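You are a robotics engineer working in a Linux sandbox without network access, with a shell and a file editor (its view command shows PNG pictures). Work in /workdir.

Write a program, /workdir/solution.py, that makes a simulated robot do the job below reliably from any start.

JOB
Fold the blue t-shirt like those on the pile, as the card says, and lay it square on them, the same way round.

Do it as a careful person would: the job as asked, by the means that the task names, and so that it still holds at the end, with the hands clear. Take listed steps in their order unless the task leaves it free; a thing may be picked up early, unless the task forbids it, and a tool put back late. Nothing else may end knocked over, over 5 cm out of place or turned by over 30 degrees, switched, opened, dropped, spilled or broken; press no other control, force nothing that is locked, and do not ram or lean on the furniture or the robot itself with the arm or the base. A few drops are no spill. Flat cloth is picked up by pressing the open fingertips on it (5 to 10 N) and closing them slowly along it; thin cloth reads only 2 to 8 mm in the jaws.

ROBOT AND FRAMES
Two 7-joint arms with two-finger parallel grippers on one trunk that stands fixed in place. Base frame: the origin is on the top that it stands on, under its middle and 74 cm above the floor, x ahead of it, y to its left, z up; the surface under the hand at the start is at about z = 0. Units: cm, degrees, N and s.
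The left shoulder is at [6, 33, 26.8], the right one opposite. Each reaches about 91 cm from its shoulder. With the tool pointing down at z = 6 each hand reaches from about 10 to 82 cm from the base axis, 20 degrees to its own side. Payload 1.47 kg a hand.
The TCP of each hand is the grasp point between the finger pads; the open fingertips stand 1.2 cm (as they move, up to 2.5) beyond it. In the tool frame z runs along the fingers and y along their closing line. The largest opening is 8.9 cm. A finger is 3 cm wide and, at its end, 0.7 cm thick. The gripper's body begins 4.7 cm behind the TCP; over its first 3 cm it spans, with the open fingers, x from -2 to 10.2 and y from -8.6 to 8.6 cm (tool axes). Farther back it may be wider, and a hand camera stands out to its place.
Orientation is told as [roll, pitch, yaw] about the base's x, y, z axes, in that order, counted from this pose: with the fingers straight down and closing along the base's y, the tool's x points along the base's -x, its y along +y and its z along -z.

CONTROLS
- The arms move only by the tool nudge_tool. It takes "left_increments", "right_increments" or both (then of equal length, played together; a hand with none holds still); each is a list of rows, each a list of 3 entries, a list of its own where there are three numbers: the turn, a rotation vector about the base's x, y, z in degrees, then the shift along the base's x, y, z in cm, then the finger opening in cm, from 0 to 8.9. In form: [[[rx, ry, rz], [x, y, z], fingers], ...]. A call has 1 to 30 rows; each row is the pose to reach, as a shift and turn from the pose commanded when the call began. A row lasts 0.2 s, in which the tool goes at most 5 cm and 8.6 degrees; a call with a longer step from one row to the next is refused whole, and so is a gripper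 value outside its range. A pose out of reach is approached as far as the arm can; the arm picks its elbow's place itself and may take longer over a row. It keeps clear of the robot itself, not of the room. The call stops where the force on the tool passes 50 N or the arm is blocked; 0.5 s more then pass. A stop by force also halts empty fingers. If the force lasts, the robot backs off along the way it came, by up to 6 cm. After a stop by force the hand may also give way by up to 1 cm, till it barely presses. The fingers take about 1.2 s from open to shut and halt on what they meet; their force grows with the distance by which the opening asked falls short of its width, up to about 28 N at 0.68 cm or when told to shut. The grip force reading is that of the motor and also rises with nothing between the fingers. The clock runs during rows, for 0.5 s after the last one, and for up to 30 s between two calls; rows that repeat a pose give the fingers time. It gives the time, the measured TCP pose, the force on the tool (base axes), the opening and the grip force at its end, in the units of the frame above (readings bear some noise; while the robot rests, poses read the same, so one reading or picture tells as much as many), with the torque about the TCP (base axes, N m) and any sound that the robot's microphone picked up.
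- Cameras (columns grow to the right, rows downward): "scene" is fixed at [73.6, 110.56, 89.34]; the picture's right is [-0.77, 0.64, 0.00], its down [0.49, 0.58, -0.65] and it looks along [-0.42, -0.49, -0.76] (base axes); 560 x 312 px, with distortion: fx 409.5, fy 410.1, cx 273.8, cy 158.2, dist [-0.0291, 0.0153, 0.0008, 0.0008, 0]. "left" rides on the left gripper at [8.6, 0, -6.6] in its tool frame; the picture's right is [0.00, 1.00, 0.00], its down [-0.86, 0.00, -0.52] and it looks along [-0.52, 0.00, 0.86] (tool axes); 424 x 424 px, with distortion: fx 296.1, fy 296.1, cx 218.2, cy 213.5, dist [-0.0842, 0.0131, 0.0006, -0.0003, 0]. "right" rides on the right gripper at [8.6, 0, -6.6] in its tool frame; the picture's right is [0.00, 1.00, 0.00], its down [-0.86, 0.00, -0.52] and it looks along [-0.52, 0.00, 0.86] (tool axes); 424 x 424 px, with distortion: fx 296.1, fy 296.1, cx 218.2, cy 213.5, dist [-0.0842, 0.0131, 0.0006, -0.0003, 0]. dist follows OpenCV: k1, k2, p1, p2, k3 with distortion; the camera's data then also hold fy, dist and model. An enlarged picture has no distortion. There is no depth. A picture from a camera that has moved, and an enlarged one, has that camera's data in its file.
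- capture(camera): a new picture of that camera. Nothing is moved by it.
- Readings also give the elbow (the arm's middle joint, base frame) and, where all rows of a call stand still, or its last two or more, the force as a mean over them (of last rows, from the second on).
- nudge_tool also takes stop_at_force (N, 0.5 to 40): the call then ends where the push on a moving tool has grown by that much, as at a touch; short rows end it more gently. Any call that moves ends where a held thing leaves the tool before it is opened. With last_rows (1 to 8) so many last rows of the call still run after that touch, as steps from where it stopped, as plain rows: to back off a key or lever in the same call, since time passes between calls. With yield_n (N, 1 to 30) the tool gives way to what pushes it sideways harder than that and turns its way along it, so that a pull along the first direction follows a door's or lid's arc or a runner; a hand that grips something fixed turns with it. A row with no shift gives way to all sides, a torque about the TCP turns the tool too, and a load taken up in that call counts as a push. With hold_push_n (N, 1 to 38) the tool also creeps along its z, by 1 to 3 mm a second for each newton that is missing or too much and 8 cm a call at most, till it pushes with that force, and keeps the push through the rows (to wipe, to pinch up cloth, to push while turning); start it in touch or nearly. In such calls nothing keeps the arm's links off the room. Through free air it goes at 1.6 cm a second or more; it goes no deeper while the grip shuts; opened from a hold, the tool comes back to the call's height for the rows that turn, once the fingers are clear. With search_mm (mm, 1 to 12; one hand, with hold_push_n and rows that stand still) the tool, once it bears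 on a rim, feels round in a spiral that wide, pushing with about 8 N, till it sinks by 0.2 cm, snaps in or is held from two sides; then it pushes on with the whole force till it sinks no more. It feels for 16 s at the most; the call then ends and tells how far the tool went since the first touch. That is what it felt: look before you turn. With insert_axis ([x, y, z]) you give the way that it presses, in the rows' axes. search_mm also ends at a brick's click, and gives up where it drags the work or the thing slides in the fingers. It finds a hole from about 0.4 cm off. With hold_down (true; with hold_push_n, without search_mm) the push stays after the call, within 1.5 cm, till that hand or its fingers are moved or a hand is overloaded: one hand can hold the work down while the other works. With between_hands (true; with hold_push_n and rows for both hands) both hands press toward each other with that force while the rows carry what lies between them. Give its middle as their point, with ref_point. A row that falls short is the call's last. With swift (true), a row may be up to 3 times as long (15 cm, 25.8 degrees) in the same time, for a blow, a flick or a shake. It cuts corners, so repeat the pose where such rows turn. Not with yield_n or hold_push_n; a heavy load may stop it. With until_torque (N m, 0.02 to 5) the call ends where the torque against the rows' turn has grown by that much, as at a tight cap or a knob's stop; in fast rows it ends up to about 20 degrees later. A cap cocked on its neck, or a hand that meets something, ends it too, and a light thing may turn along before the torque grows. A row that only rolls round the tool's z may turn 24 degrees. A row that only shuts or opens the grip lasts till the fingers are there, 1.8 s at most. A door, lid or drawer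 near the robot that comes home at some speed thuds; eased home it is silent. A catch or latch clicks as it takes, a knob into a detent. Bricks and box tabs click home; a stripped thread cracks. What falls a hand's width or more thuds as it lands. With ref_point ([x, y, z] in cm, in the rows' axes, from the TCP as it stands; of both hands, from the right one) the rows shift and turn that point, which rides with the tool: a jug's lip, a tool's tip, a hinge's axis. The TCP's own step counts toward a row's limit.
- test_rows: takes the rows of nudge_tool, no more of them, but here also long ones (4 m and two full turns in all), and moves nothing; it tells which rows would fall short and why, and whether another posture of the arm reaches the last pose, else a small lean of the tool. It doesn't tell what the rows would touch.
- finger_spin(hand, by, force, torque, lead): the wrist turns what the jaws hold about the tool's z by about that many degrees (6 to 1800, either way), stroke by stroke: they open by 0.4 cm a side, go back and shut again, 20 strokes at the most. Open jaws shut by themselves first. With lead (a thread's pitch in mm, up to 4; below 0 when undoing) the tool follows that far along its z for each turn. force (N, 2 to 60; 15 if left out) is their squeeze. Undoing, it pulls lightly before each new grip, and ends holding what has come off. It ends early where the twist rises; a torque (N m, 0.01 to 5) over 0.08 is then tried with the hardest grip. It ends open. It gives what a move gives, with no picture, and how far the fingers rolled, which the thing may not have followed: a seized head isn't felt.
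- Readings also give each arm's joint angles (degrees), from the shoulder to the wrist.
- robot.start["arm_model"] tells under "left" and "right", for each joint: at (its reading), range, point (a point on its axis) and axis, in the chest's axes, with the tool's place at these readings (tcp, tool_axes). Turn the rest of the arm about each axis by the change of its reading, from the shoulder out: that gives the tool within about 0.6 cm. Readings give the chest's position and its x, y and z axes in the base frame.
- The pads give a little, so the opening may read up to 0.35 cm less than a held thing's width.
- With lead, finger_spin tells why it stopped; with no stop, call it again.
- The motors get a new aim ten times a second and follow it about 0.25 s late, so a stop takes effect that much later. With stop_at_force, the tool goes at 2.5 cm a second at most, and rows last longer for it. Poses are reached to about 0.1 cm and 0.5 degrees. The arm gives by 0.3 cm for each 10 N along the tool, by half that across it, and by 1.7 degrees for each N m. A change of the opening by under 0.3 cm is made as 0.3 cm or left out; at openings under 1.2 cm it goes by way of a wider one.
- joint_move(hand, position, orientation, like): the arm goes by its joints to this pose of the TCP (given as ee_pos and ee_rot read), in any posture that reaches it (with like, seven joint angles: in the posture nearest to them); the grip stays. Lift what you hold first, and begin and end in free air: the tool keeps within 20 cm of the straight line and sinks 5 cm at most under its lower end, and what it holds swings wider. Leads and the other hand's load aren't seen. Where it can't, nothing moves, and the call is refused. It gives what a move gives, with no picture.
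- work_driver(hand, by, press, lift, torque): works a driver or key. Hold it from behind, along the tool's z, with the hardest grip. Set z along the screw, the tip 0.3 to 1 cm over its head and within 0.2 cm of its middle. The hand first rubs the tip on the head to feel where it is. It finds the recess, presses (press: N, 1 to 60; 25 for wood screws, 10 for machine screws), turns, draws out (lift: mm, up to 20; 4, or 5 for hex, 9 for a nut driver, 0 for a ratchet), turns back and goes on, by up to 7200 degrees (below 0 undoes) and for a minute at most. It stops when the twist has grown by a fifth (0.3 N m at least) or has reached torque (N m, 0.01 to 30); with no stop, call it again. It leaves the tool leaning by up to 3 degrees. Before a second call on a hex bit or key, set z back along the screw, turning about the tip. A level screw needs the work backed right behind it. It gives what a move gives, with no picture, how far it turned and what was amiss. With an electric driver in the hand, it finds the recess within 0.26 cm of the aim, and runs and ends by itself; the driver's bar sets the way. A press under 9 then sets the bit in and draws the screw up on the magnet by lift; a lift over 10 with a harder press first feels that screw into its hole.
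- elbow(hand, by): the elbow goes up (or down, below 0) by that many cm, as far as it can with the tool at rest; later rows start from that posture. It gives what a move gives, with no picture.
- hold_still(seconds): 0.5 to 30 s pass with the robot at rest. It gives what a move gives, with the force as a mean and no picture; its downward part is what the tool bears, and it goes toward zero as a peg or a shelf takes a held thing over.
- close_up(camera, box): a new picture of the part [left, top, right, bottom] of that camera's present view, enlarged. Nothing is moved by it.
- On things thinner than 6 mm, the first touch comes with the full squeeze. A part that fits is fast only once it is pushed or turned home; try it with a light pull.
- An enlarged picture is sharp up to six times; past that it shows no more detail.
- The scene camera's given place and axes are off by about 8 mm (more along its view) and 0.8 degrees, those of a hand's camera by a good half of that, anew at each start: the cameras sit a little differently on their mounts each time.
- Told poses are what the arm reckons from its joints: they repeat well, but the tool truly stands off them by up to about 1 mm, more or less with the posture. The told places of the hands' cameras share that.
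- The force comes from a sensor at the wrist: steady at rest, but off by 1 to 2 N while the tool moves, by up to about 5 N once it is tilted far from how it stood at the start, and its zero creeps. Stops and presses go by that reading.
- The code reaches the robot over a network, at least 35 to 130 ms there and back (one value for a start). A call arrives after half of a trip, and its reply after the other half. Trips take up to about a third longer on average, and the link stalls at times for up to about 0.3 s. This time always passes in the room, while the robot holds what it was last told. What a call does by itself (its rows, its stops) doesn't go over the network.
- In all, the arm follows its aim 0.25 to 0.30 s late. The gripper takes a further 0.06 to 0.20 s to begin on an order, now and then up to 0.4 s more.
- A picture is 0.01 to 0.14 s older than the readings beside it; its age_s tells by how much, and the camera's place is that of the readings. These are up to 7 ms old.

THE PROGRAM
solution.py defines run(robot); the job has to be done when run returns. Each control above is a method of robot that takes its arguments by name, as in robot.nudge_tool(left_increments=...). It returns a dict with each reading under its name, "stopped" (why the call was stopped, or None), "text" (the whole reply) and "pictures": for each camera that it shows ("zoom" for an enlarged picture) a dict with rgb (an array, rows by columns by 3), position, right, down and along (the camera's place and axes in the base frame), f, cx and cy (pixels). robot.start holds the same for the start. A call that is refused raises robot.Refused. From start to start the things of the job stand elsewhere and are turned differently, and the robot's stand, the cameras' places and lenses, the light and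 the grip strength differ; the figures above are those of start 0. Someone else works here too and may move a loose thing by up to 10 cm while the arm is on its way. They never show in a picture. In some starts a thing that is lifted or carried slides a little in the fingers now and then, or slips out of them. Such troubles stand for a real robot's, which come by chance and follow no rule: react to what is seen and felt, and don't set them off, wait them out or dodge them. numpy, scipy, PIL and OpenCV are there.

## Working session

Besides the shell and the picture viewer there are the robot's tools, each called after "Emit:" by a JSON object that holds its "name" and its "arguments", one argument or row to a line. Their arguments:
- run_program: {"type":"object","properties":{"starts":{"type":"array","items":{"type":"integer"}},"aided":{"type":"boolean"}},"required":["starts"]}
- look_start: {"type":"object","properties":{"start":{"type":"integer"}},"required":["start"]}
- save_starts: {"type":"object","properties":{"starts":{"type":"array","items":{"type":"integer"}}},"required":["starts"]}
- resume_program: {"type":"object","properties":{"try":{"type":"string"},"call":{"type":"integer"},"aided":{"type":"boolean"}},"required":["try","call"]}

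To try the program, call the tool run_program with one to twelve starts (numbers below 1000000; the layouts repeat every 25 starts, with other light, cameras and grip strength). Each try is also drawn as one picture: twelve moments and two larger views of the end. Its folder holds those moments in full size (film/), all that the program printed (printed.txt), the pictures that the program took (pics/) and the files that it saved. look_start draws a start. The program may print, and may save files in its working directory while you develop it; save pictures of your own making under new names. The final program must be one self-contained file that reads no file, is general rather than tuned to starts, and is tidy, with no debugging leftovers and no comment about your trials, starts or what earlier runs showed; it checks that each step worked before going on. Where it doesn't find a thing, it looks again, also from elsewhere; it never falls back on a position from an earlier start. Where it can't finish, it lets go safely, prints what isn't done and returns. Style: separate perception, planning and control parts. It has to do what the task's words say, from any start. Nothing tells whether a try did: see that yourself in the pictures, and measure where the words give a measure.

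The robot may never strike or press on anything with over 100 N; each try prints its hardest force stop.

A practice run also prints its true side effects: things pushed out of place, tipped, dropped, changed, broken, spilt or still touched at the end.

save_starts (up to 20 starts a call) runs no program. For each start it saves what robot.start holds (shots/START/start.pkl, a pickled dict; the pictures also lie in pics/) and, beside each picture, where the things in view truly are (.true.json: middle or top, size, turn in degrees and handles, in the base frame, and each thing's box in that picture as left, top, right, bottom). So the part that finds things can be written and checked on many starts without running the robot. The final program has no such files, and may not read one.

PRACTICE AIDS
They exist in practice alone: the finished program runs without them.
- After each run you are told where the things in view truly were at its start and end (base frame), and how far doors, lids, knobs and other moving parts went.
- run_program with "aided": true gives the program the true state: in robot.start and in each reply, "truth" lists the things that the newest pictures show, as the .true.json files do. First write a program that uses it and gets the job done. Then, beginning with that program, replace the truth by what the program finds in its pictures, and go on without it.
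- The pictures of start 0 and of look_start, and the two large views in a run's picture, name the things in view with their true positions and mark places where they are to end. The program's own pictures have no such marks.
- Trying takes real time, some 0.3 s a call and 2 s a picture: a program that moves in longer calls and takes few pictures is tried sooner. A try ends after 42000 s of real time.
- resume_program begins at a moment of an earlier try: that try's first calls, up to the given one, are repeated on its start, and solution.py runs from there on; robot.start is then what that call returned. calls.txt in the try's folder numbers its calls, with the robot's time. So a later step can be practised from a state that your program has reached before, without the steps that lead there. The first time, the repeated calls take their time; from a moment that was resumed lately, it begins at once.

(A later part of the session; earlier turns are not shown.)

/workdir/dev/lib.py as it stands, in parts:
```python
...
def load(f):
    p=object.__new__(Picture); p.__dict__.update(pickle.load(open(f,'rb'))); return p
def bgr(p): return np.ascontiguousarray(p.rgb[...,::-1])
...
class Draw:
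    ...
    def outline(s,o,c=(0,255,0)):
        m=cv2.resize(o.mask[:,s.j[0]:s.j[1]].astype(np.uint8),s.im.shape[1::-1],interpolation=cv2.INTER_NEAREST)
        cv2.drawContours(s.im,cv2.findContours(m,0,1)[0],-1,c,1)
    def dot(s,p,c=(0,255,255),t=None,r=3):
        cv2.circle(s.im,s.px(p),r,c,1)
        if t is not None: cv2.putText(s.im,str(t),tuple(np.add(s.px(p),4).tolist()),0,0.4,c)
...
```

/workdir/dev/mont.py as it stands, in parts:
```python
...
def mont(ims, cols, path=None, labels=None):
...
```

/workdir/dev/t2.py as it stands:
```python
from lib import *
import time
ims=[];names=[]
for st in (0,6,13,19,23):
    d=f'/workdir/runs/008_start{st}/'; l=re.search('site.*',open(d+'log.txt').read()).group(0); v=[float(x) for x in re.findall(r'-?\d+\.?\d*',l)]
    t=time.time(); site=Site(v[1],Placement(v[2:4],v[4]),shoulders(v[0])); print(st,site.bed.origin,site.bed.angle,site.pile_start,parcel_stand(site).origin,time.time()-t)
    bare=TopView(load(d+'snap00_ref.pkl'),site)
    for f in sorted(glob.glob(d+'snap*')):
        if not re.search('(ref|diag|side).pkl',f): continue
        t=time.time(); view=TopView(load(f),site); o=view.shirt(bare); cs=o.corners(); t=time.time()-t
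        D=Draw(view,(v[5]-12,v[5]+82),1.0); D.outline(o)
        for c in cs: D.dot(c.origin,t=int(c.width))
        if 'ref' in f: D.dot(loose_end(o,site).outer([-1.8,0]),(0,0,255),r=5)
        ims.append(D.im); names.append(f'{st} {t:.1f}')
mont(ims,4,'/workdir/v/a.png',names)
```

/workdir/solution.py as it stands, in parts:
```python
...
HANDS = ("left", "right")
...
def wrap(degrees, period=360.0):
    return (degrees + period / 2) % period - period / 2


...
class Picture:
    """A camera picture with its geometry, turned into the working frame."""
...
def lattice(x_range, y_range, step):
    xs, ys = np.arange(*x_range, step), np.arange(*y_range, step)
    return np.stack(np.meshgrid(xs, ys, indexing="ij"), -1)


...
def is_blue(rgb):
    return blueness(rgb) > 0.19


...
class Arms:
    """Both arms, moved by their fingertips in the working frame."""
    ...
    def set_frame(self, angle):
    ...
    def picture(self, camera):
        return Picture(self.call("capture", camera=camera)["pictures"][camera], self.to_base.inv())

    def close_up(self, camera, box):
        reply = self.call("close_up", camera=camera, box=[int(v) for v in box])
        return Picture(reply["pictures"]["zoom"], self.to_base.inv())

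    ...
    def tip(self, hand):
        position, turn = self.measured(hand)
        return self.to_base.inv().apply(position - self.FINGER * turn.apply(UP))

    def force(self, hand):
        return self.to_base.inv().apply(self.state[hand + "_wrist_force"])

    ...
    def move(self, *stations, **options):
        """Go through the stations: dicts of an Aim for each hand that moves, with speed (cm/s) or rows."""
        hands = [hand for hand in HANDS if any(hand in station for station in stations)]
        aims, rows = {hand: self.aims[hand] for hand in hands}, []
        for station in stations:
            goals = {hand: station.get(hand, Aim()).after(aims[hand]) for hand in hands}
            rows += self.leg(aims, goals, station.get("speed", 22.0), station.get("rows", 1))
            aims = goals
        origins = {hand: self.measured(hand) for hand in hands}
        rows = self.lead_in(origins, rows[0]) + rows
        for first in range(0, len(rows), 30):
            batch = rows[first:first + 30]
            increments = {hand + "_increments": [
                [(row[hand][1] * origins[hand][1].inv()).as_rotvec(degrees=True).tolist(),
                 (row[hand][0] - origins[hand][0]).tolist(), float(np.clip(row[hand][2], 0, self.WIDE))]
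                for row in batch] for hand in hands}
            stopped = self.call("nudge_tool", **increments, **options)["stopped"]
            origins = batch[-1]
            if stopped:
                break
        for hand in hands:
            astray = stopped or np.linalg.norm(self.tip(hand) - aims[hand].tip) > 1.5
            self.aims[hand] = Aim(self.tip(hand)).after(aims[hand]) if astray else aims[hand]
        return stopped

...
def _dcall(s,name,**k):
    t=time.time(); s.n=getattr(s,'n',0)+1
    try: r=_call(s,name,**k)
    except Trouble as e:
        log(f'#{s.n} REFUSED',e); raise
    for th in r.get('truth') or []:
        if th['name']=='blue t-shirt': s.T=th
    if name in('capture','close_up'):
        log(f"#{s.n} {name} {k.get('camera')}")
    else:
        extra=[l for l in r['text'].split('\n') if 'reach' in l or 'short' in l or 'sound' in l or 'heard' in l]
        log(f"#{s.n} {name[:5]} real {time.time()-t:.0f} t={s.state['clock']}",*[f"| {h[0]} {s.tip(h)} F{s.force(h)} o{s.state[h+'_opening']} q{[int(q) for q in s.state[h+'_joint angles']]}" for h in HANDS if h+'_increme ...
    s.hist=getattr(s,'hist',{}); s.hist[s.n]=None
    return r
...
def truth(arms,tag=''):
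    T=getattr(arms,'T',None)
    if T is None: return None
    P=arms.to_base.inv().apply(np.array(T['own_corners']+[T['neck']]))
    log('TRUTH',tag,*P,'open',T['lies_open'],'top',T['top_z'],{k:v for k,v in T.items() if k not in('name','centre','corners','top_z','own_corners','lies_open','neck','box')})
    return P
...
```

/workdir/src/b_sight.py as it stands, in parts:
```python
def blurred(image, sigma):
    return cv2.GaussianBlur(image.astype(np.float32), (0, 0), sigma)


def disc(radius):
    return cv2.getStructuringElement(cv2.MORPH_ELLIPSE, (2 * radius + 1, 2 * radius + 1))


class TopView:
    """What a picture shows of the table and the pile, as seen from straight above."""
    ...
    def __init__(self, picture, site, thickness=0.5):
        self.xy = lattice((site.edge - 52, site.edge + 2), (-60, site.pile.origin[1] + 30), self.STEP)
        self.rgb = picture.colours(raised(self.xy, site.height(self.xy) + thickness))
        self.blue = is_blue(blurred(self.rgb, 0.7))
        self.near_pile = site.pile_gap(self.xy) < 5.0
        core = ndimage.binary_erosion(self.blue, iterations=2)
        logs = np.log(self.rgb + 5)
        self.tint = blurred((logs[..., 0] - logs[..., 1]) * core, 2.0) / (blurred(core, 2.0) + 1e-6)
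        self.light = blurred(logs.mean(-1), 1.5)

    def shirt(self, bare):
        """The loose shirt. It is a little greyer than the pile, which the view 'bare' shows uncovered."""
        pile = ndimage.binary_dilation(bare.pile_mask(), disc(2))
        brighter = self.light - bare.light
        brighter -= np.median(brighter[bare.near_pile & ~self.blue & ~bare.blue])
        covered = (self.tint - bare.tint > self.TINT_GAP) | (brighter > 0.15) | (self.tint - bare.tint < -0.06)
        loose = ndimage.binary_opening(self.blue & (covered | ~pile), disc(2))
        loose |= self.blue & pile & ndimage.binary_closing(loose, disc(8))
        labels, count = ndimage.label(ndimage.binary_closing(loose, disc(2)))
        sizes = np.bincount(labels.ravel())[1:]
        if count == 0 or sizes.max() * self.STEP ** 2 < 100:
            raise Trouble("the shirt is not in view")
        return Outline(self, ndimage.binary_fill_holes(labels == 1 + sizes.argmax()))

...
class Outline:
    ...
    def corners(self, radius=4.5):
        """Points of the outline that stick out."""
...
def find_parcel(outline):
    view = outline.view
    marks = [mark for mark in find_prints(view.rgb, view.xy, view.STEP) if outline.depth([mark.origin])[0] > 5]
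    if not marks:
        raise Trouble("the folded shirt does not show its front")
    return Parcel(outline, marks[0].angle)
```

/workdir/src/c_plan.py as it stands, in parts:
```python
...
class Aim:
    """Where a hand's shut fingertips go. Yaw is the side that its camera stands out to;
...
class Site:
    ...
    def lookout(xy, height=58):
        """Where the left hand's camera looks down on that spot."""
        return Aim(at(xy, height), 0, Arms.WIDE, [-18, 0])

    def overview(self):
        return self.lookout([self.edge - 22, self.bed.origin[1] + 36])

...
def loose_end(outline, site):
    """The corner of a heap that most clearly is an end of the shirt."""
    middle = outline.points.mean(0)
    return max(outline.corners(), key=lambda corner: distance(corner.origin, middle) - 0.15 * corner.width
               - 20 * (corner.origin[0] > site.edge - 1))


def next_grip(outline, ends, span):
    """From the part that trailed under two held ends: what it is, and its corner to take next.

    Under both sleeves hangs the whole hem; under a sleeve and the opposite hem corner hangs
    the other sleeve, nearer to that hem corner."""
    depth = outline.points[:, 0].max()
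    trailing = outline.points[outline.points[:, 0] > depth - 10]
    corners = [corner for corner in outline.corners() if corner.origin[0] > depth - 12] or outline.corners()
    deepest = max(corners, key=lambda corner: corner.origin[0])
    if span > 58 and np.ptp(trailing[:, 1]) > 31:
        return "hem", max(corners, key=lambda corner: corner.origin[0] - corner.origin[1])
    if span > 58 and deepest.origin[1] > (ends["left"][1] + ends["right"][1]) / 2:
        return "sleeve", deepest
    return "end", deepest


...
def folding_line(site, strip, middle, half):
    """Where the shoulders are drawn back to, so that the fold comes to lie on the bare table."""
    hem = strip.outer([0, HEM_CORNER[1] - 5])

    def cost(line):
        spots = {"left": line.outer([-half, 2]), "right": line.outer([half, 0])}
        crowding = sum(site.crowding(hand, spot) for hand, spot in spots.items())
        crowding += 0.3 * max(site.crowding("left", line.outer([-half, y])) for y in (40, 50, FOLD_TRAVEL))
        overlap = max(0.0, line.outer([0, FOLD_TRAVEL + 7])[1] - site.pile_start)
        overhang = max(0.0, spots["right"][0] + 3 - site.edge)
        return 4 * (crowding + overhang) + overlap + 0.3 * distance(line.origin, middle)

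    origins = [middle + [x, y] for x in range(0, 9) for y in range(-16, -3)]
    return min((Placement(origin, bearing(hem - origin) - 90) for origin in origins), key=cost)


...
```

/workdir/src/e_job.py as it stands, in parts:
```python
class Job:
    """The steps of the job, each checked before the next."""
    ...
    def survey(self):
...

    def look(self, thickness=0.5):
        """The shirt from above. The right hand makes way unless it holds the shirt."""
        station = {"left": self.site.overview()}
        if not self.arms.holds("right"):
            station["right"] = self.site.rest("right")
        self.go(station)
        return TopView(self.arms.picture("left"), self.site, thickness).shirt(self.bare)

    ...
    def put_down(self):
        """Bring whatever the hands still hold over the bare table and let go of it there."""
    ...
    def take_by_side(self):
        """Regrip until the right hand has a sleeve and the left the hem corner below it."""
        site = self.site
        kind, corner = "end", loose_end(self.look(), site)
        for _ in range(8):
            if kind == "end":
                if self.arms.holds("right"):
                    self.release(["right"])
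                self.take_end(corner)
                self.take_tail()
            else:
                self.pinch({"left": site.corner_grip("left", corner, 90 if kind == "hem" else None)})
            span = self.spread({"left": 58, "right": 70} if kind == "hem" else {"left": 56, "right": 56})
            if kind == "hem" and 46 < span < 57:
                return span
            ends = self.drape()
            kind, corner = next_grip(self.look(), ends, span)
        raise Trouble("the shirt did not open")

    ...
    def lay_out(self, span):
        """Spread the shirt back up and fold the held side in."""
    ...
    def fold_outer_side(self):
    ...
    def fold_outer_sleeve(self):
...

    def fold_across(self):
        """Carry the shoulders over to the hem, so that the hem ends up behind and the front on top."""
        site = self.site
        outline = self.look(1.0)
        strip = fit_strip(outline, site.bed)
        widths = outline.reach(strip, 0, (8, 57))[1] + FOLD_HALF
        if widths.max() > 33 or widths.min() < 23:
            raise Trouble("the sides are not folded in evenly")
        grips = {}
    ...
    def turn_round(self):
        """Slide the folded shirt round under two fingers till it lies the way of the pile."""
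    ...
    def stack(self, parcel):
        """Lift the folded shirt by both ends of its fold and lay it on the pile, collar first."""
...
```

View /workdir/v/a.png

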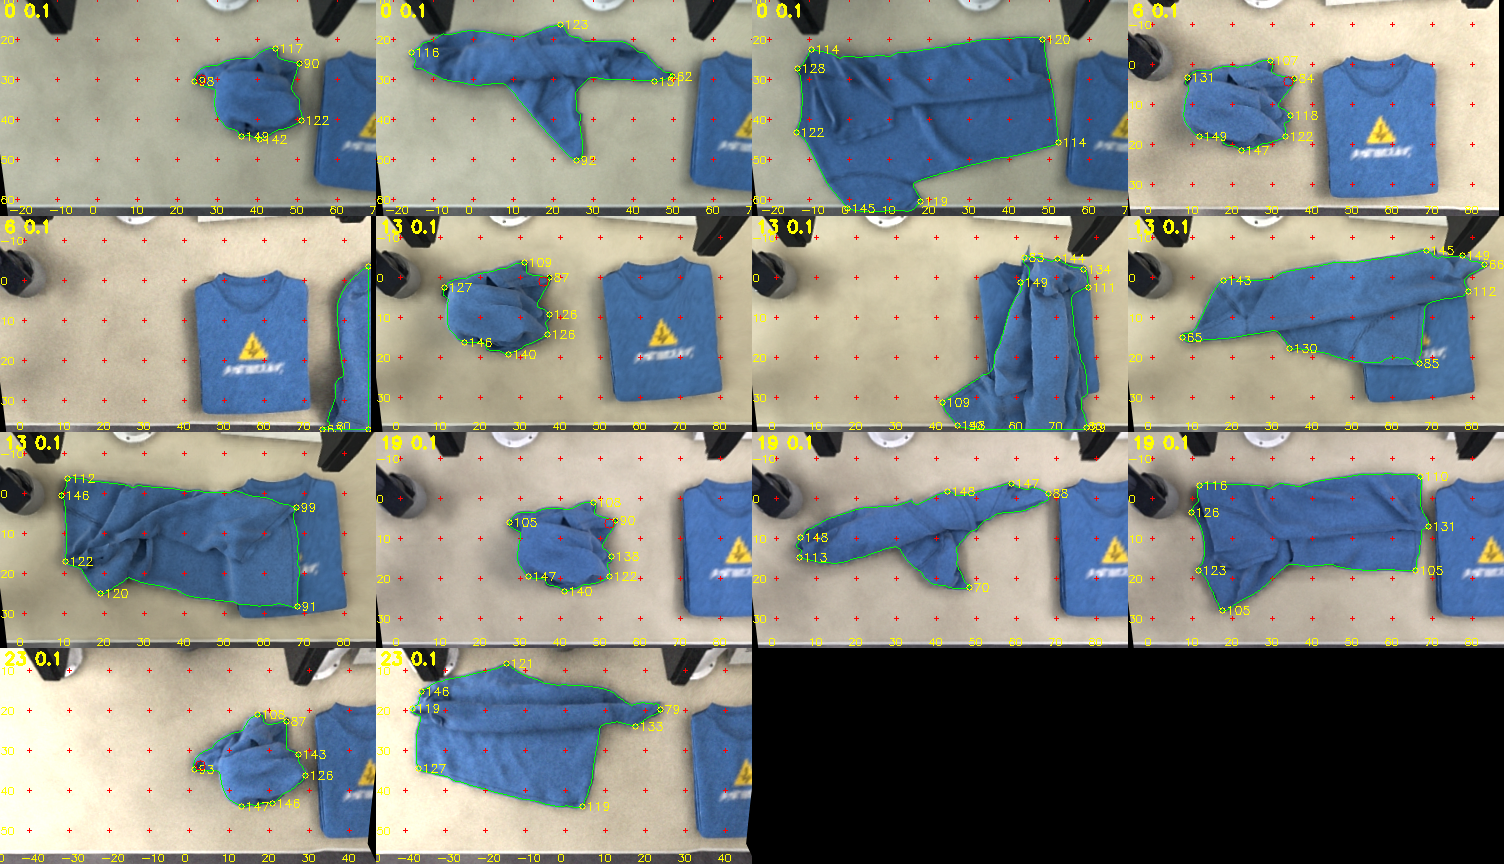

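```bash
cd /workdir && python - <<'E'
s=open('/workdir/src/b_sight.py').read()
s=s.replace('''        loose |= self.blue & pile & ndimage.binary_closing(loose, disc(8))
''','''        loose |= self.blue & np.where(pile, ndimage.binary_closing(loose, disc(8)),
                                      ndimage.binary_dilation(loose, disc(3)))
''')
s=s.replace("self.blue = is_blue(blurred(self.rgb, 0.7))","self.blue = is_blue(self.rgb)")
open('/workdir/src/b_sight.py','w').write(s)
s=open('/workdir/src/c_plan.py').read()
a=s.index('    middle = outline.points.mean(0)'); b=s.index('def next_grip')
s=s[:a]+'''    return min(outline.corners(3.0), key=lambda corner: corner.width + 90 * (corner.origin[0] > site.edge - 1))


'''+s[b:]
s=s.replace("span > 58","span > 62").replace("range(-16, -3)","range(-24, -3)")
open('/workdir/src/c_plan.py','w').write(s)
s=open('/workdir/src/e_job.py').read()
s=s.replace('''    def look(self, thickness=0.5):''','''    def look(self, thickness=0.5, over=None):''')
s=s.replace('''station = {"left": self.site.overview()}''','''station = {"left": self.site.overview() if over is None else self.site.lookout(over, 42)}''')
s=s.replace('''loose_end(self.look(), site)''','''loose_end(self.look(over=self.look().points.mean(0)), site)''')
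open('/workdir/src/e_job.py','w').write(s)
E
cat > dev/dbg.py <<'E'


# ---- development only
import time, pickle, json, os, traceback
np.set_printoptions(precision=1,suppress=True,linewidth=200)
def log(*a): print(*a,file=open('log.txt','a'))
_call=Arms.call
DEV={}
def _dcall(s,name,**k):
    t=time.time(); s.n=getattr(s,'n',0)+1; DEV['arms']=s
    try: r=_call(s,name,**k)
    except Trouble as e:
        log(f'#{s.n} REFUSED',e); raise
    if name in('capture','close_up'):
        out=[]
        for th in r.get('truth') or []:
            if th['name']=='blue t-shirt':
                s.P=P=s.to_base.inv().apply(np.array(th['own_corners']+[th['neck']])); out+=['TRUTH',*P,'open',th['lies_open'],'top',th['top_z'],{k:v for k,v in th.items() if k not in('name','centre','corners','top_z','own_corners','lies_open','neck','box')} or '']
            elif th['name'].startswith('folded') and th['centre'][2]>2: out+=['PILE',s.to_base.inv().apply(th['centre'])[:2],round(wrap(th['yaw']-90-s.angle,180),1)]
        log(f"#{s.n} pic {k.get('camera')}",*out)
    else:
        extra=[l for l in r['text'].split('\n') if 'reach' in l or 'short' in l or 'sound' in l or 'heard' in l]
        log(f"#{s.n} {name[:5]} real {time.time()-t:.0f} t={s.state['clock']}",*[f"| {h[0]} {s.tip(h)} F{s.force(h)} o{s.state[h+'_opening']} q{[int(q) for q in s.state[h+'_joint angles']]}" for h in HANDS if h+'_increments' in k or k.get('hand')==h],(r.get('stopped') or '')[:110],*extra)
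    return r
Arms.call=_dcall
def fmt(o):
    if isinstance(o,Placement): return f"<{o.origin} {o.angle:.1f} {getattr(o,'size','')}{round(getattr(o,'width',0)) or ''}>"
    if isinstance(o,Aim): return f"Aim({o.tip} y{o.yaw and round(o.yaw)})"
    if isinstance(o,(tuple,list)): return '('+' '.join(fmt(x) for x in o)+')'
    if isinstance(o,dict): return ' '.join(k[0]+':'+fmt(v) for k,v in o.items())
    if isinstance(o,float): return f'{o:.1f}'
    return str(o) if isinstance(o,(str,int,np.ndarray)) else ''
def enc(o):
    if isinstance(o,dict): return {k:enc(v) for k,v in o.items()}
    if isinstance(o,list): return [enc(v) for v in o]
    if type(o).__name__ in globals() and hasattr(o,'__dict__') and not isinstance(o,Rotation): return ('@'+type(o).__name__,enc(o.__dict__))
    return o
def dec(o):
    if isinstance(o,tuple) and len(o)==2 and isinstance(o[0],str) and o[0][0]=='@':
        x=object.__new__(globals()[o[0][1:]]); x.__dict__.update(dec(o[1])); return x
    if isinstance(o,dict): return {k:dec(v) for k,v in o.items()}
    if isinstance(o,list): return [dec(v) for v in o]
    return o
def _wrap(name,f,job=False):
    def g(*a,**k):
        if job:
            j=a[0]; n=getattr(j.arms,'n',0); log('>>',name,fmt(a[1:])); DEV['step']=name if name not in('pinch','look') else DEV.get('step')
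            if name not in('pinch','look'): pickle.dump(enc(dict(angle=j.arms.angle,aims=j.arms.aims,site=j.site,n=n)),open(f'ck_{n:03d}_{name}.pkl','wb'))
        try: r=f(*a,**k)
        except Exception as e:
            log('!!',name,repr(e)[:150]); raise
        if fmt(r): log('  =',name,fmt(r))
        return r
    return g
for _n in list(vars(Job)):
    if _n[0]!='_' and callable(getattr(Job,_n)) and _n not in('go','carry','touch','release','look'): setattr(Job,_n,_wrap(_n,getattr(Job,_n),True))
for _n in 'find_pile find_edge fit_open_shirt fit_strip find_parcel loose_end next_grip folding_line parcel_stand'.split():
    if _n in globals(): globals()[_n]=_wrap(_n,globals()[_n])
_shirt=TopView.shirt
def _dshirt(v,*a,**k):
    o=None
    try: o=_shirt(v,*a,**k); return o
    finally:
        A=DEV['arms']; np.savez_compressed(f"top_{A.n:03d}_{DEV['step']}.npz",rgb=v.rgb.astype(np.uint8),o=v.xy[0,0],mask=o.mask if o else v.blue,P=getattr(A,'P',np.zeros((0,3))))
TopView.shirt=_dshirt
_init=TopView.__init__
def _dinit(v,*a,**k):
    _init(v,*a,**k)
    if DEV.get('step')=='survey': pickle.dump(enc(v),open(f"bare_{DEV['arms'].n:03d}.pkl",'wb'))
TopView.__init__=_dinit
_carry=Job.carry
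def _dcarry(j,*st,**k):
    try: _carry(j,*st,**k)
    finally:
        if DEV['step'] in FILM and not any(getattr(x,'opening',1)==0 for x in st[-1].values()): j.arms.picture('scene')
Job.carry=_dcarry
FILM=('spread','fold_across','stack')
def restore(job,d,ck):
    import glob
    c=dec(pickle.load(open(f'/workdir/runs/{d}/{ck}.pkl','rb')))
    job.arms.set_frame(c['angle']); job.arms.aims=c['aims']; job.site=c['site']; job.arms.n=c['n']; DEV['arms']=job.arms
    job.bare,job.bare_scene=[dec(pickle.load(open(f,'rb'))) for f in sorted(glob.glob(f'/workdir/runs/{d}/bare_*'))[-2:]]
E
cat > dev/f1.py <<'E'
def run(robot):
    j=Job(robot); log(time.ctime())
    try:
        j.survey(); log('site',j.site.edge,fmt(j.site.pile),fmt(j.site.bed))
        for attempt in range(2):
            try:
                j.lay_out(j.take_by_side()); break
            except Trouble:
                if attempt or j.arms.state['clock']>120: raise
                j.put_down()
        j.fold_outer_side(); j.fold_outer_sleeve(); j.fold_across(); j.stack(j.turn_round())
    except Exception: log(traceback.format_exc()[-600:])
    j.arms.picture('scene'); log('END',time.ctime())
E
cat > dev/mk.sh <<'E'
#!/bin/bash
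cd /workdir
cat src/[a-e]_*.py dev/dbg.py $1 > solution.py
python -c "exec(open('solution.py').read())"; python -m pyflakes solution.py 2>/dev/null; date
E
cat > dev/tv.py <<'E'
# tv.py COLS SCALE PATTERN RUNS : top views with outlines and true corners
from lib import *
import types
cols,k,pat=int(sys.argv[1]),float(sys.argv[2]),sys.argv[3]; ims=[];names=[]
for d in [x for g in sys.argv[4:] for x in sorted(glob.glob('/workdir/runs/'+g))]:
    m=re.search(r'site .*> <\[ *(\S+) +(\S+?) *\]',open(d+'/log.txt').read()); y0=float(m.group(2)) if m else 6
    for f in sorted(glob.glob(d+'/top_*.npz')):
        if not re.search(pat,os.path.basename(f)): continue
        z=np.load(f); v=types.SimpleNamespace(rgb=z['rgb'].astype(float),STEP=0.25); h,w=v.rgb.shape[:2]
        v.xy=lattice((0,h*.25),(0,w*.25),.25)+z['o']; yr=(y0-14,y0+76)
        if 'stack' in f or 'check' in f: yr=(v.xy[0,-1,1]-70,v.xy[0,-1,1])
        D=Draw(v,yr,k); D.outline(types.SimpleNamespace(mask=z['mask']))
        for p,t in zip(z['P'],['hA','hB','tB','tA','n']): D.dot(p,(255,255,255),t,2)
        ims.append(D.im); names.append(d.split('start')[-1]+' '+os.path.basename(f)[4:-4])
mont(ims,cols,'/workdir/v/a.png',names)
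E
cat > dev/lg.sh <<'E'
#!/bin/bash
sed -e 's/ q\[[^]]*\]//g' -e 's/stopped in row \([0-9]*\) (\([a-z]*\) hand): the force on the tool changed.*/TOUCH/' -e 's/  */ /g' -e 's/\[ /[/g' -e 's/ \]/]/g' -e 's/nudge real/n/' /workdir/runs/$1/log.txt | cut -c1-${2:-200}
E
cd dev; sed -i 's/cs=o.corners()/cs=o.corners(3.0)/' t2.py; sed -i "s/(ref|diag|side)/(ref)/" t2.py; sed -i "s/(v\[5\]-12,v\[5\]+82),1.0/(v[3]-60,v[3]),2.0/; s/mont(ims,4/mont(ims,3/" t2.py; python t2.py; cd ..; dev/mk.sh dev/f1.py
```

```text
0 [ 37.3 -13. ] 0.0 54.43790434821247 [39.3 22. ] 0.040146827697753906
6 [16.  7.] 6.3819382325820735 41.58925885053735 [13. 22.] 0.03564023971557617
13 [11.8  9. ] 4.884983592791329 50.425935158519685 [13.8 22. ] 0.03836941719055176
19 [15.5  3. ] 3.184738536720409 70.68765687871378 [12.5 22. ] 0.04277801513671875
23 [31.6 -9. ] 2.1097366613401904 31.80154776238306 [33.6 13. ] 0.03438138961791992
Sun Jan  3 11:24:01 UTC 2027
```

View /workdir/v/a.png

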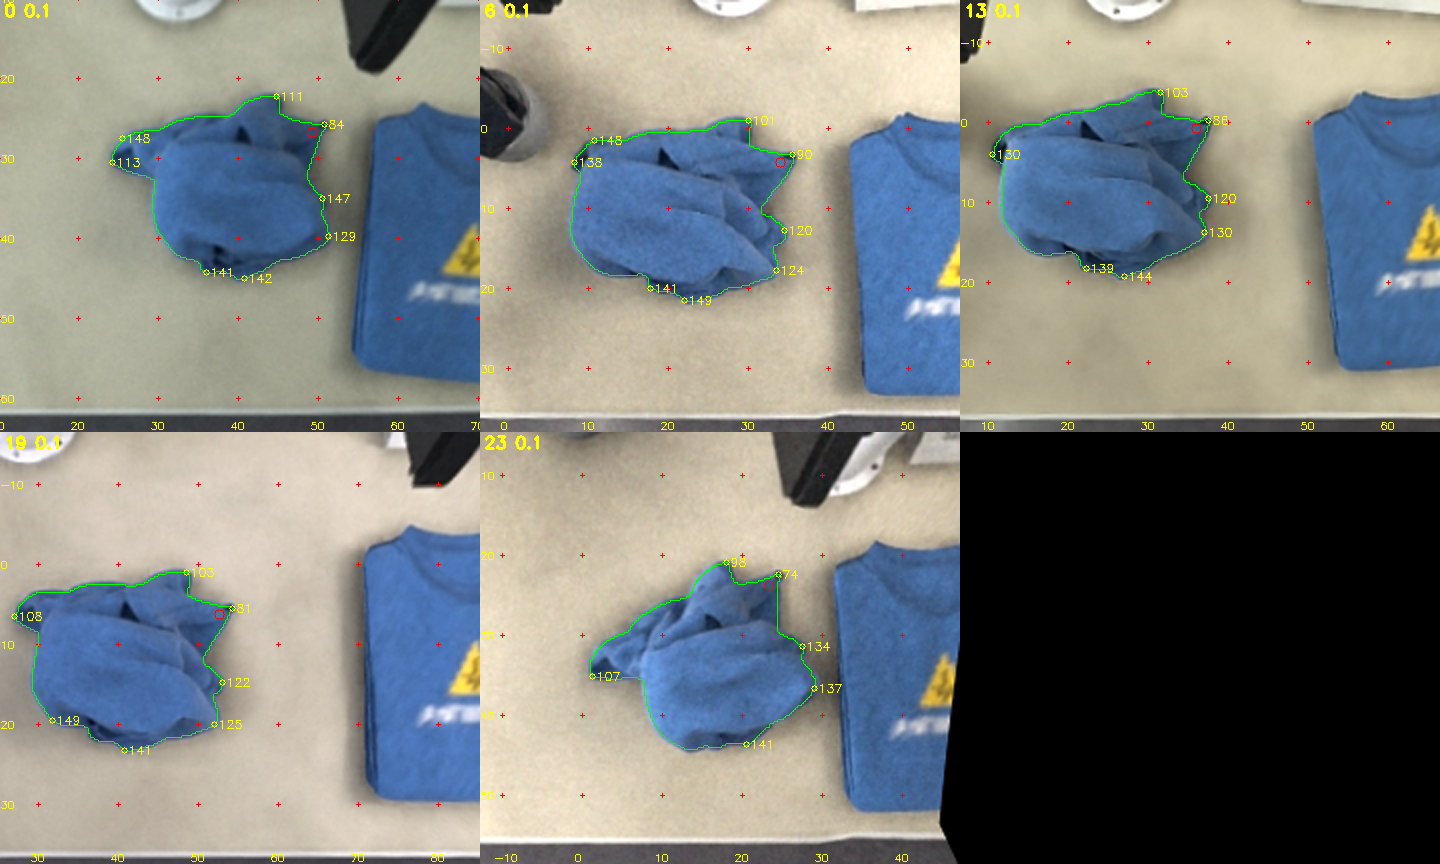

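```bash
cd /workdir && ls runs/008_start19/pics | head -12 | tr '\n' ' '; cat > dev/mock.py <<'E'
import os,sys,shutil,pickle,json,glob
shutil.rmtree('/tmp/mock',ignore_errors=True); os.makedirs('/tmp/mock'); os.chdir('/tmp/mock')
exec(compile(open('/workdir/solution.py').read(),'/workdir/solution.py','exec'))
def load(f):
    p=object.__new__(Picture); p.__dict__.update(pickle.load(open('/workdir/runs/'+f+'.pkl','rb'))); return p
def png(f,a):
    f='/workdir/runs/'+f; d=json.load(open(f+'.json')); d['rgb']=cv2.imread(f+'.png')[...,::-1]; return Picture(d,a.to_base.inv())
class R:
    class Refused(Exception): pass
    def __init__(s): s.start=pickle.load(open('/workdir/shots/19/start.pkl','rb')); s.s=dict(s.start,text='',stopped=None)
    def joint_move(s,hand,position,orientation,like): s.s=dict(s.s); s.s[hand+'_ee_pos']=position; s.s[hand+'_ee_rot']=orientation; return s.s
    def hold_still(s,seconds): return s.s
    def nudge_tool(s,**k):
        s.s=dict(s.s); s.s['stopped']=None
        for h in HANDS:
            rows=k.get(h+'_increments')
            if not rows: continue
            P=np.array([[0,0,0]]+[r[1] for r in rows]); Q=Rotation.from_rotvec([[0,0,0]]+[r[0] for r in rows],degrees=True)
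            assert np.linalg.norm(np.diff(P,axis=0),axis=1).max()<=5 and np.degrees((Q[1:]*Q[:-1].inv()).magnitude()).max()<=8.6
            r=rows[-1]
            if 'stop_at_force' in k: r=rows[min(len(rows)//2,13)]; s.s['stopped']='touch'
            s.s[h+'_ee_pos']=list(np.add(s.s[h+'_ee_pos'],r[1])); s.s[h+'_opening']=max(r[2],0.3)
            s.s[h+'_ee_rot']=list((Rotation.from_rotvec(r[0],degrees=True)*Rotation.from_euler('xyz',s.s[h+'_ee_rot'],degrees=True)).as_euler('xyz',degrees=True))
            n=len(rows)
        s.s['clock']=round(s.s['clock']+0.2*n+0.6,1); return s.s
cnt={}
def pic(a,cam):
    st=DEV['step']; cnt[st]=n=cnt.get(st,0)+1
    if cam=='scene': return png('010_start19/pics/051_scene' if st=='lay_out' else '008_start19/pics/000_scene',a)
    if st=='survey': return png('008_start19/pics/003_left',a) if a.angle==0 else load('008_start19/snap00_ref')
    return load({'take_by_side':'008_start19/snap00_ref','take_end':'008_start19/snap00_ref','take_tail':'008_start19/snap00_ref','drape':'008_start19/snap08_side','fold_outer_side':'010_start19/snap02_flap1','fold_outer_sleeve':'010_start19/snap05_pre','fold_across':'010_start19/snap08_flap2','turn_round':'012_start19/snap00_pack','stack':'012_start19/snap06_laid'}.get(st,'012_start19/snap06_laid'))
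Arms.picture=pic
j=Job(R()); j.survey()
for f in (j.take_by_side,lambda:j.lay_out(52),j.fold_outer_side,j.fold_outer_sleeve,j.fold_across,j.turn_round,lambda:j.stack(find_parcel(j.look(1.5))),j.put_down):
    try: f()
    except Trouble as e: log('TROUBLE',e)
E
python dev/mock.py; grep -v '^#' /tmp/mock/log.txt | cut -c1-160 | awk '!s[$0]++'; tail -3 /tmp/mock/log.txt
```

```text
000_left.json 000_left.png 000_right.json 000_right.png 000_scene.json 000_scene.png 004_left.json 004_left.png 006_left.json 006_left.png 007_zoom.json 007_zoom.png >> survey ()
!! survey FileNotFoundError(2, 'No such file or directory')
#1 joint real 0 t=0.0 | r [ 36. -40.  35.] F[0. 0. 0.] o8.88 q[43, 2, 4, 106, 0, 71, -132] 
#2 joint real 0 t=0.0 | l [37. 40. 58.] F[0. 0. 0.] o8.88 q[-61, -20, 33, 121, 11, 75, 147] 
!! survey FileNotFoundError(2, 'No such file or directory')Traceback (most recent call last):
  File "/workdir/dev/mock.py", line 33, in <module>
    j=Job(R()); j.survey()
                ~~~~~~~~^^
  File "/workdir/solution.py", line 1049, in g
    try: r=f(*a,**k)
           ~^^^^^^^^
  File "/workdir/solution.py", line 719, in survey
    pile = find_pile(arms.picture("left")) or find_pile(arms.picture("scene"))
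                     ~~~~~~~~~~~~^^^^^^^^
  File "/workdir/dev/mock.py", line 30, in pic
    if st=='survey': return png('008_start19/pics/003_left',a) if a.angle==0 else load('008_start19/snap00_ref')
                            ~~~^^^^^^^^^^^^^^^^^^^^^^^^^^^^^^^
  File "/workdir/dev/mock.py", line 7, in png
    f='/workdir/runs/'+f; d=json.load(open(f+'.json')); d['rgb']=cv2.imread(f+'.png')[...,::-1]; return Picture(d,a.to_base.inv())
                                      ~~~~^^^^^^^^^^^
FileNotFoundError: [Errno 2] No such file or directory: '/workdir/runs/008_start19/pics/003_left.json'
```

```bash
cd /workdir && wc -l src/*.py; sed -i 's/003_left/004_left/' dev/mock.py; time python dev/mock.py; grep -v '^#' /tmp/mock/log.txt | cut -c1-160 | awk '!s[$0]++'; tail -3 /tmp/mock/log.txt
```

```text
  201 src/a_base.py
  151 src/b_sight.py
  192 src/c_plan.py
  158 src/d_control.py
  298 src/e_job.py
 1000 total
>> survey ()
  = find_pile <[68.  52.5] -44.3 >
  = find_edge <[85.9 35.1] -45.3 >
>> take_by_side ()
  = loose_end <[ 5.5 54.2] 113.6 82>
>> take_end (<[ 5.5 54.2] 113.6 82>)
>> pinch (r:Aim([ 6.3 52.6  0. ] y24))
>> take_tail ()
>> pinch (l:Aim([ 6.2 52.6  0. ] y23))
>> spread (l:56 r:56)
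  = spread 69.0
>> drape ()
  = drape l:[ 1.5 74.5] r:[3.5 7.5]
  = next_grip (hem <[28. 17.] -25.5 102>)
>> pinch (l:Aim([26.4 17.8  0. ] y0))
>> spread (l:58 r:70)
  = spread 51.5
  = take_by_side 51.5
>> lay_out (52)
  = fit_open_shirt (<[20.3 10.9] 1.4 > 1.0)
>> fold_outer_side ()
  = fit_strip <[18.2 10. ] 5.8 >
>> pinch (l:Aim([30.1 71.8  3.9] y96) r:Aim([32.7 23.7  0. ] y96))
>> fold_outer_sleeve ()
  = fit_strip <[18.2 11.4] 6.4 >
>> pinch (r:Aim([31.  29.6  0. ] y96))
>> fold_across ()
  = fit_strip <[18.6 10.8] 6.5 >
  = folding_line <[19.2  5.3] 6.5 >
>> pinch (l:Aim([ 5.6 13.6  0. ] y7))
>> pinch (r:Aim([28.8 15.   0. ] y7))
>> turn_round ()
  = parcel_stand <[12.5 22. ] -10.0 >
  = find_parcel <[14.6 45.2] -75.3 [33.8 30.2]>
!! turn_round Trouble('the folded shirt did not turn')
TROUBLE the folded shirt did not turn
>> stack (<[14.6 45.2] -75.3 [33.8 30.2]>)
  = find_pile <[11.1 77.3] -5.2 >
>> pinch (l:Aim([30.9 33.8  0.8] y15) r:Aim([ 6.  27.2  0.8] y15))
!! find_parcel Trouble('the folded shirt does not show its front')
!! stack Trouble('the folded shirt does not show its front')
TROUBLE the folded shirt does not show its front
>> put_down ()
>> put_down ()
#82 nudge real 0 t=252.8 | l [15.5 85.5 42. ] F[0. 0. 0.] o8.9 q[-61, -20, 33, 121, 11, 75, 147] 
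#83 nudge real 0 t=254.0 | r [ 58.7 -15.   35. ] F[0. 0. 0.] o8.9 q[43, 2, 4, 106, 0, 71, -132] 
real	0m2.544s
user	0m2.546s
sys	0m0.207s
```

Emit:
{"name": "run_program", "arguments": {
  "starts": [101,113,110,119,123,122],
  "aided": true
}}

```text
start 101: the program ran to its end; ended at 346 s after 128 calls; force stops 0; side effects: esd tee is still touched; picture: runs/013_start101/film.png
truly, at the start (base frame, cm): blue t-shirt middle [35.7, 6.8, 4.3], its own corners (two of the hem, then the upper outer ends) [[37.7, 3.7, 0.3], [35.7, -1.3, 0.2], [27.2, 8.9, 0.1], [43.2, 18.0, 0.1]], the middle of its top edge [36.2, 6.9, 0.9], 14% lying open; folding card middle [33.6, 55.8, 10.7], turned 41.0 degrees
truly, at the end (base frame, cm): blue t-shirt middle [42.6, 21.6, 3.7], its own corners (two of the hem, then the upper outer ends) [[33.5, 6.4, 0.2], [49.1, 8.4, 0.2], [53.6, 36.3, 4.2], [23.0, 8.2, 6.7]], the middle of its top edge [47.9, 36.2, 6.4], 44% lying open; folded blue t-shirt middle [58.9, 29.1, 2.9], turned 49.0 degrees; folded blue t-shirt middle [57.9, 30.5, 0.9], turned 47.0 degrees

start 113: the program ran to its end; ended at 254 s after 96 calls; force stops 1, the hardest at 73 N; side effects: esd tee is still touched; picture: runs/013_start113/film.png
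truly, at the start (base frame, cm): blue t-shirt middle [23.1, 12.2, 4.3], its own corners (two of the hem, then the upper outer ends) [[26.0, 9.7, 0.2], [25.2, 4.4, 0.2], [14.4, 12.1, 0.1], [27.7, 24.9, 0.1]], the middle of its top edge [23.7, 12.4, 0.9], 13% lying open; folded blue t-shirt middle [55.2, 37.7, 2.9], turned 51.0 degrees; folded blue t-shirt middle [54.0, 38.9, 0.9], turned 48.0 degrees; folding card middle [32.1, 62.2, 10.7], turned 40.0 degrees
truly, at the end (base frame, cm): blue t-shirt middle [25.8, -0.3, 12.6], its own corners (two of the hem, then the upper outer ends) [[40.4, 19.4, 0.1], [34.6, -3.3, 2.2], [20.4, -6.9, 48.5], [36.9, 8.9, 1.0]], the middle of its top edge [14.2, -3.4, 13.4], 18% lying open; folded blue t-shirt middle [55.2, 37.7, 2.9], turned 51.0 degrees; folded blue t-shirt middle [54.0, 38.9, 0.9], turned 48.0 degrees; folding card middle [32.1, 62.2, 10.7], turned 40.0 degrees

start 110: the program ran to its end; ended at 52 s after 27 calls; force stops 0; side effects: esd pile is still touched; picture: runs/013_start110/film.png
truly, at the start (base frame, cm): blue t-shirt middle [23.8, 4.9, 4.3], its own corners (two of the hem, then the upper outer ends) [[26.2, 2.0, 0.3], [24.8, -3.2, 0.2], [15.1, 5.9, 0.1], [29.9, 16.9, 0.1]], the middle of its top edge [24.3, 5.0, 0.9], 13% lying open; folded blue t-shirt middle [51.8, 23.5, 2.9], turned 46.0 degrees; folded blue t-shirt middle [51.0, 25.2, 0.9], turned 43.0 degrees; folding card middle [33.1, 51.6, 10.7], turned 50.0 degrees
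truly, at the end (base frame, cm): blue t-shirt middle [23.8, 4.9, 4.3], its own corners (two of the hem, then the upper outer ends) [[26.2, 2.0, 0.3], [24.8, -3.2, 0.2], [15.1, 5.9, 0.1], [29.9, 16.9, 0.1]], the middle of its top edge [24.3, 5.0, 0.9], 13% lying open; folded blue t-shirt middle [52.2, 23.4, 2.9], turned 46.0 degrees; folded blue t-shirt middle [51.4, 25.1, 0.9], turned 43.0 degrees; folding card middle [33.1, 51.6, 10.7], turned 50.0 degrees

start 119: the program ran to its end; ended at 210 s after 80 calls; force stops 1, the hardest at 51 N; side effects: esd tee is still touched; picture: runs/013_start119/film.png
truly, at the start (base frame, cm): blue t-shirt middle [36.5, 19.7, 4.3], its own corners (two of the hem, then the upper outer ends) [[39.0, 16.9, 0.3], [37.6, 11.7, 0.2], [27.9, 20.6, 0.1], [42.5, 31.8, 0.1]], the middle of its top edge [37.1, 19.9, 0.9], 13% lying open; folding card middle [47.3, 79.3, 10.7], turned 46.0 degrees; folded blue t-shirt middle [68.3, 51.5, 2.9], turned 47.0 degrees; folded blue t-shirt middle [67.4, 53.2, 0.9], turned 44.0 degrees
truly, at the end (base frame, cm): blue t-shirt middle [32.2, 27.0, 2.1], its own corners (two of the hem, then the upper outer ends) [[5.2, -4.1, 3.8], [20.3, 4.6, 0.3], [49.5, 45.0, 0.1], [43.1, 23.2, 0.2]], the middle of its top edge [53.6, 45.9, 3.5], 30% lying open

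start 123: the program ran to its end; ended at 101 s after 44 calls; force stops 0; side effects: none; picture: runs/013_start123/film.png
truly, at the start (base frame, cm): blue t-shirt middle [34.0, 16.5, 4.3], its own corners (two of the hem, then the upper outer ends) [[37.5, 17.9, 0.3], [42.0, 15.0, 0.2], [30.4, 8.5, 0.1], [24.4, 26.0, 0.1]], the middle of its top edge [34.0, 17.0, 0.9], 13% lying open; folded blue t-shirt middle [34.7, 48.0, 2.9], turned 94.0 degrees; folded blue t-shirt middle [33.0, 48.3, 0.9], turned 92.0 degrees
truly, at the end (base frame, cm): blue t-shirt middle [36.8, 28.5, 1.4], its own corners (two of the hem, then the upper outer ends) [[50.9, -7.6, 0.2], [57.7, 29.6, -19.1], [41.3, 47.9, 4.0], [31.5, 12.5, 0.9]], the middle of its top edge [20.7, 46.6, 5.2], 57% lying open; folded blue t-shirt middle [34.7, 48.0, 2.9], turned 94.0 degrees

start 122: the program ran to its end; ended at 118 s after 48 calls; force stops 0; side effects: esd tee is still touched; picture: runs/013_start122/film.png
truly, at the start (base frame, cm): blue t-shirt middle [39.9, 8.0, 4.3], its own corners (two of the hem, then the upper outer ends) [[42.4, 5.1, 0.3], [40.9, -0.1, 0.2], [31.3, 9.0, 0.1], [46.0, 20.0, 0.1]], the middle of its top edge [40.5, 8.1, 0.9], 13% lying open; folded blue t-shirt middle [64.7, 37.1, 2.9], turned 54.0 degrees
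truly, at the end (base frame, cm): blue t-shirt middle [46.9, 12.5, 0.6], its own corners (two of the hem, then the upper outer ends) [[54.4, 43.1, 5.9], [83.2, 26.9, 0.5], [51.8, -10.6, -14.9], [31.8, 1.0, 2.0]], the middle of its top edge [31.2, -7.8, 0.2], 66% lying open; folded blue t-shirt middle [64.7, 37.1, 2.9], turned 54.0 degrees; folded blue t-shirt middle [63.3, 37.9, 0.9], turned 52.0 degrees
```

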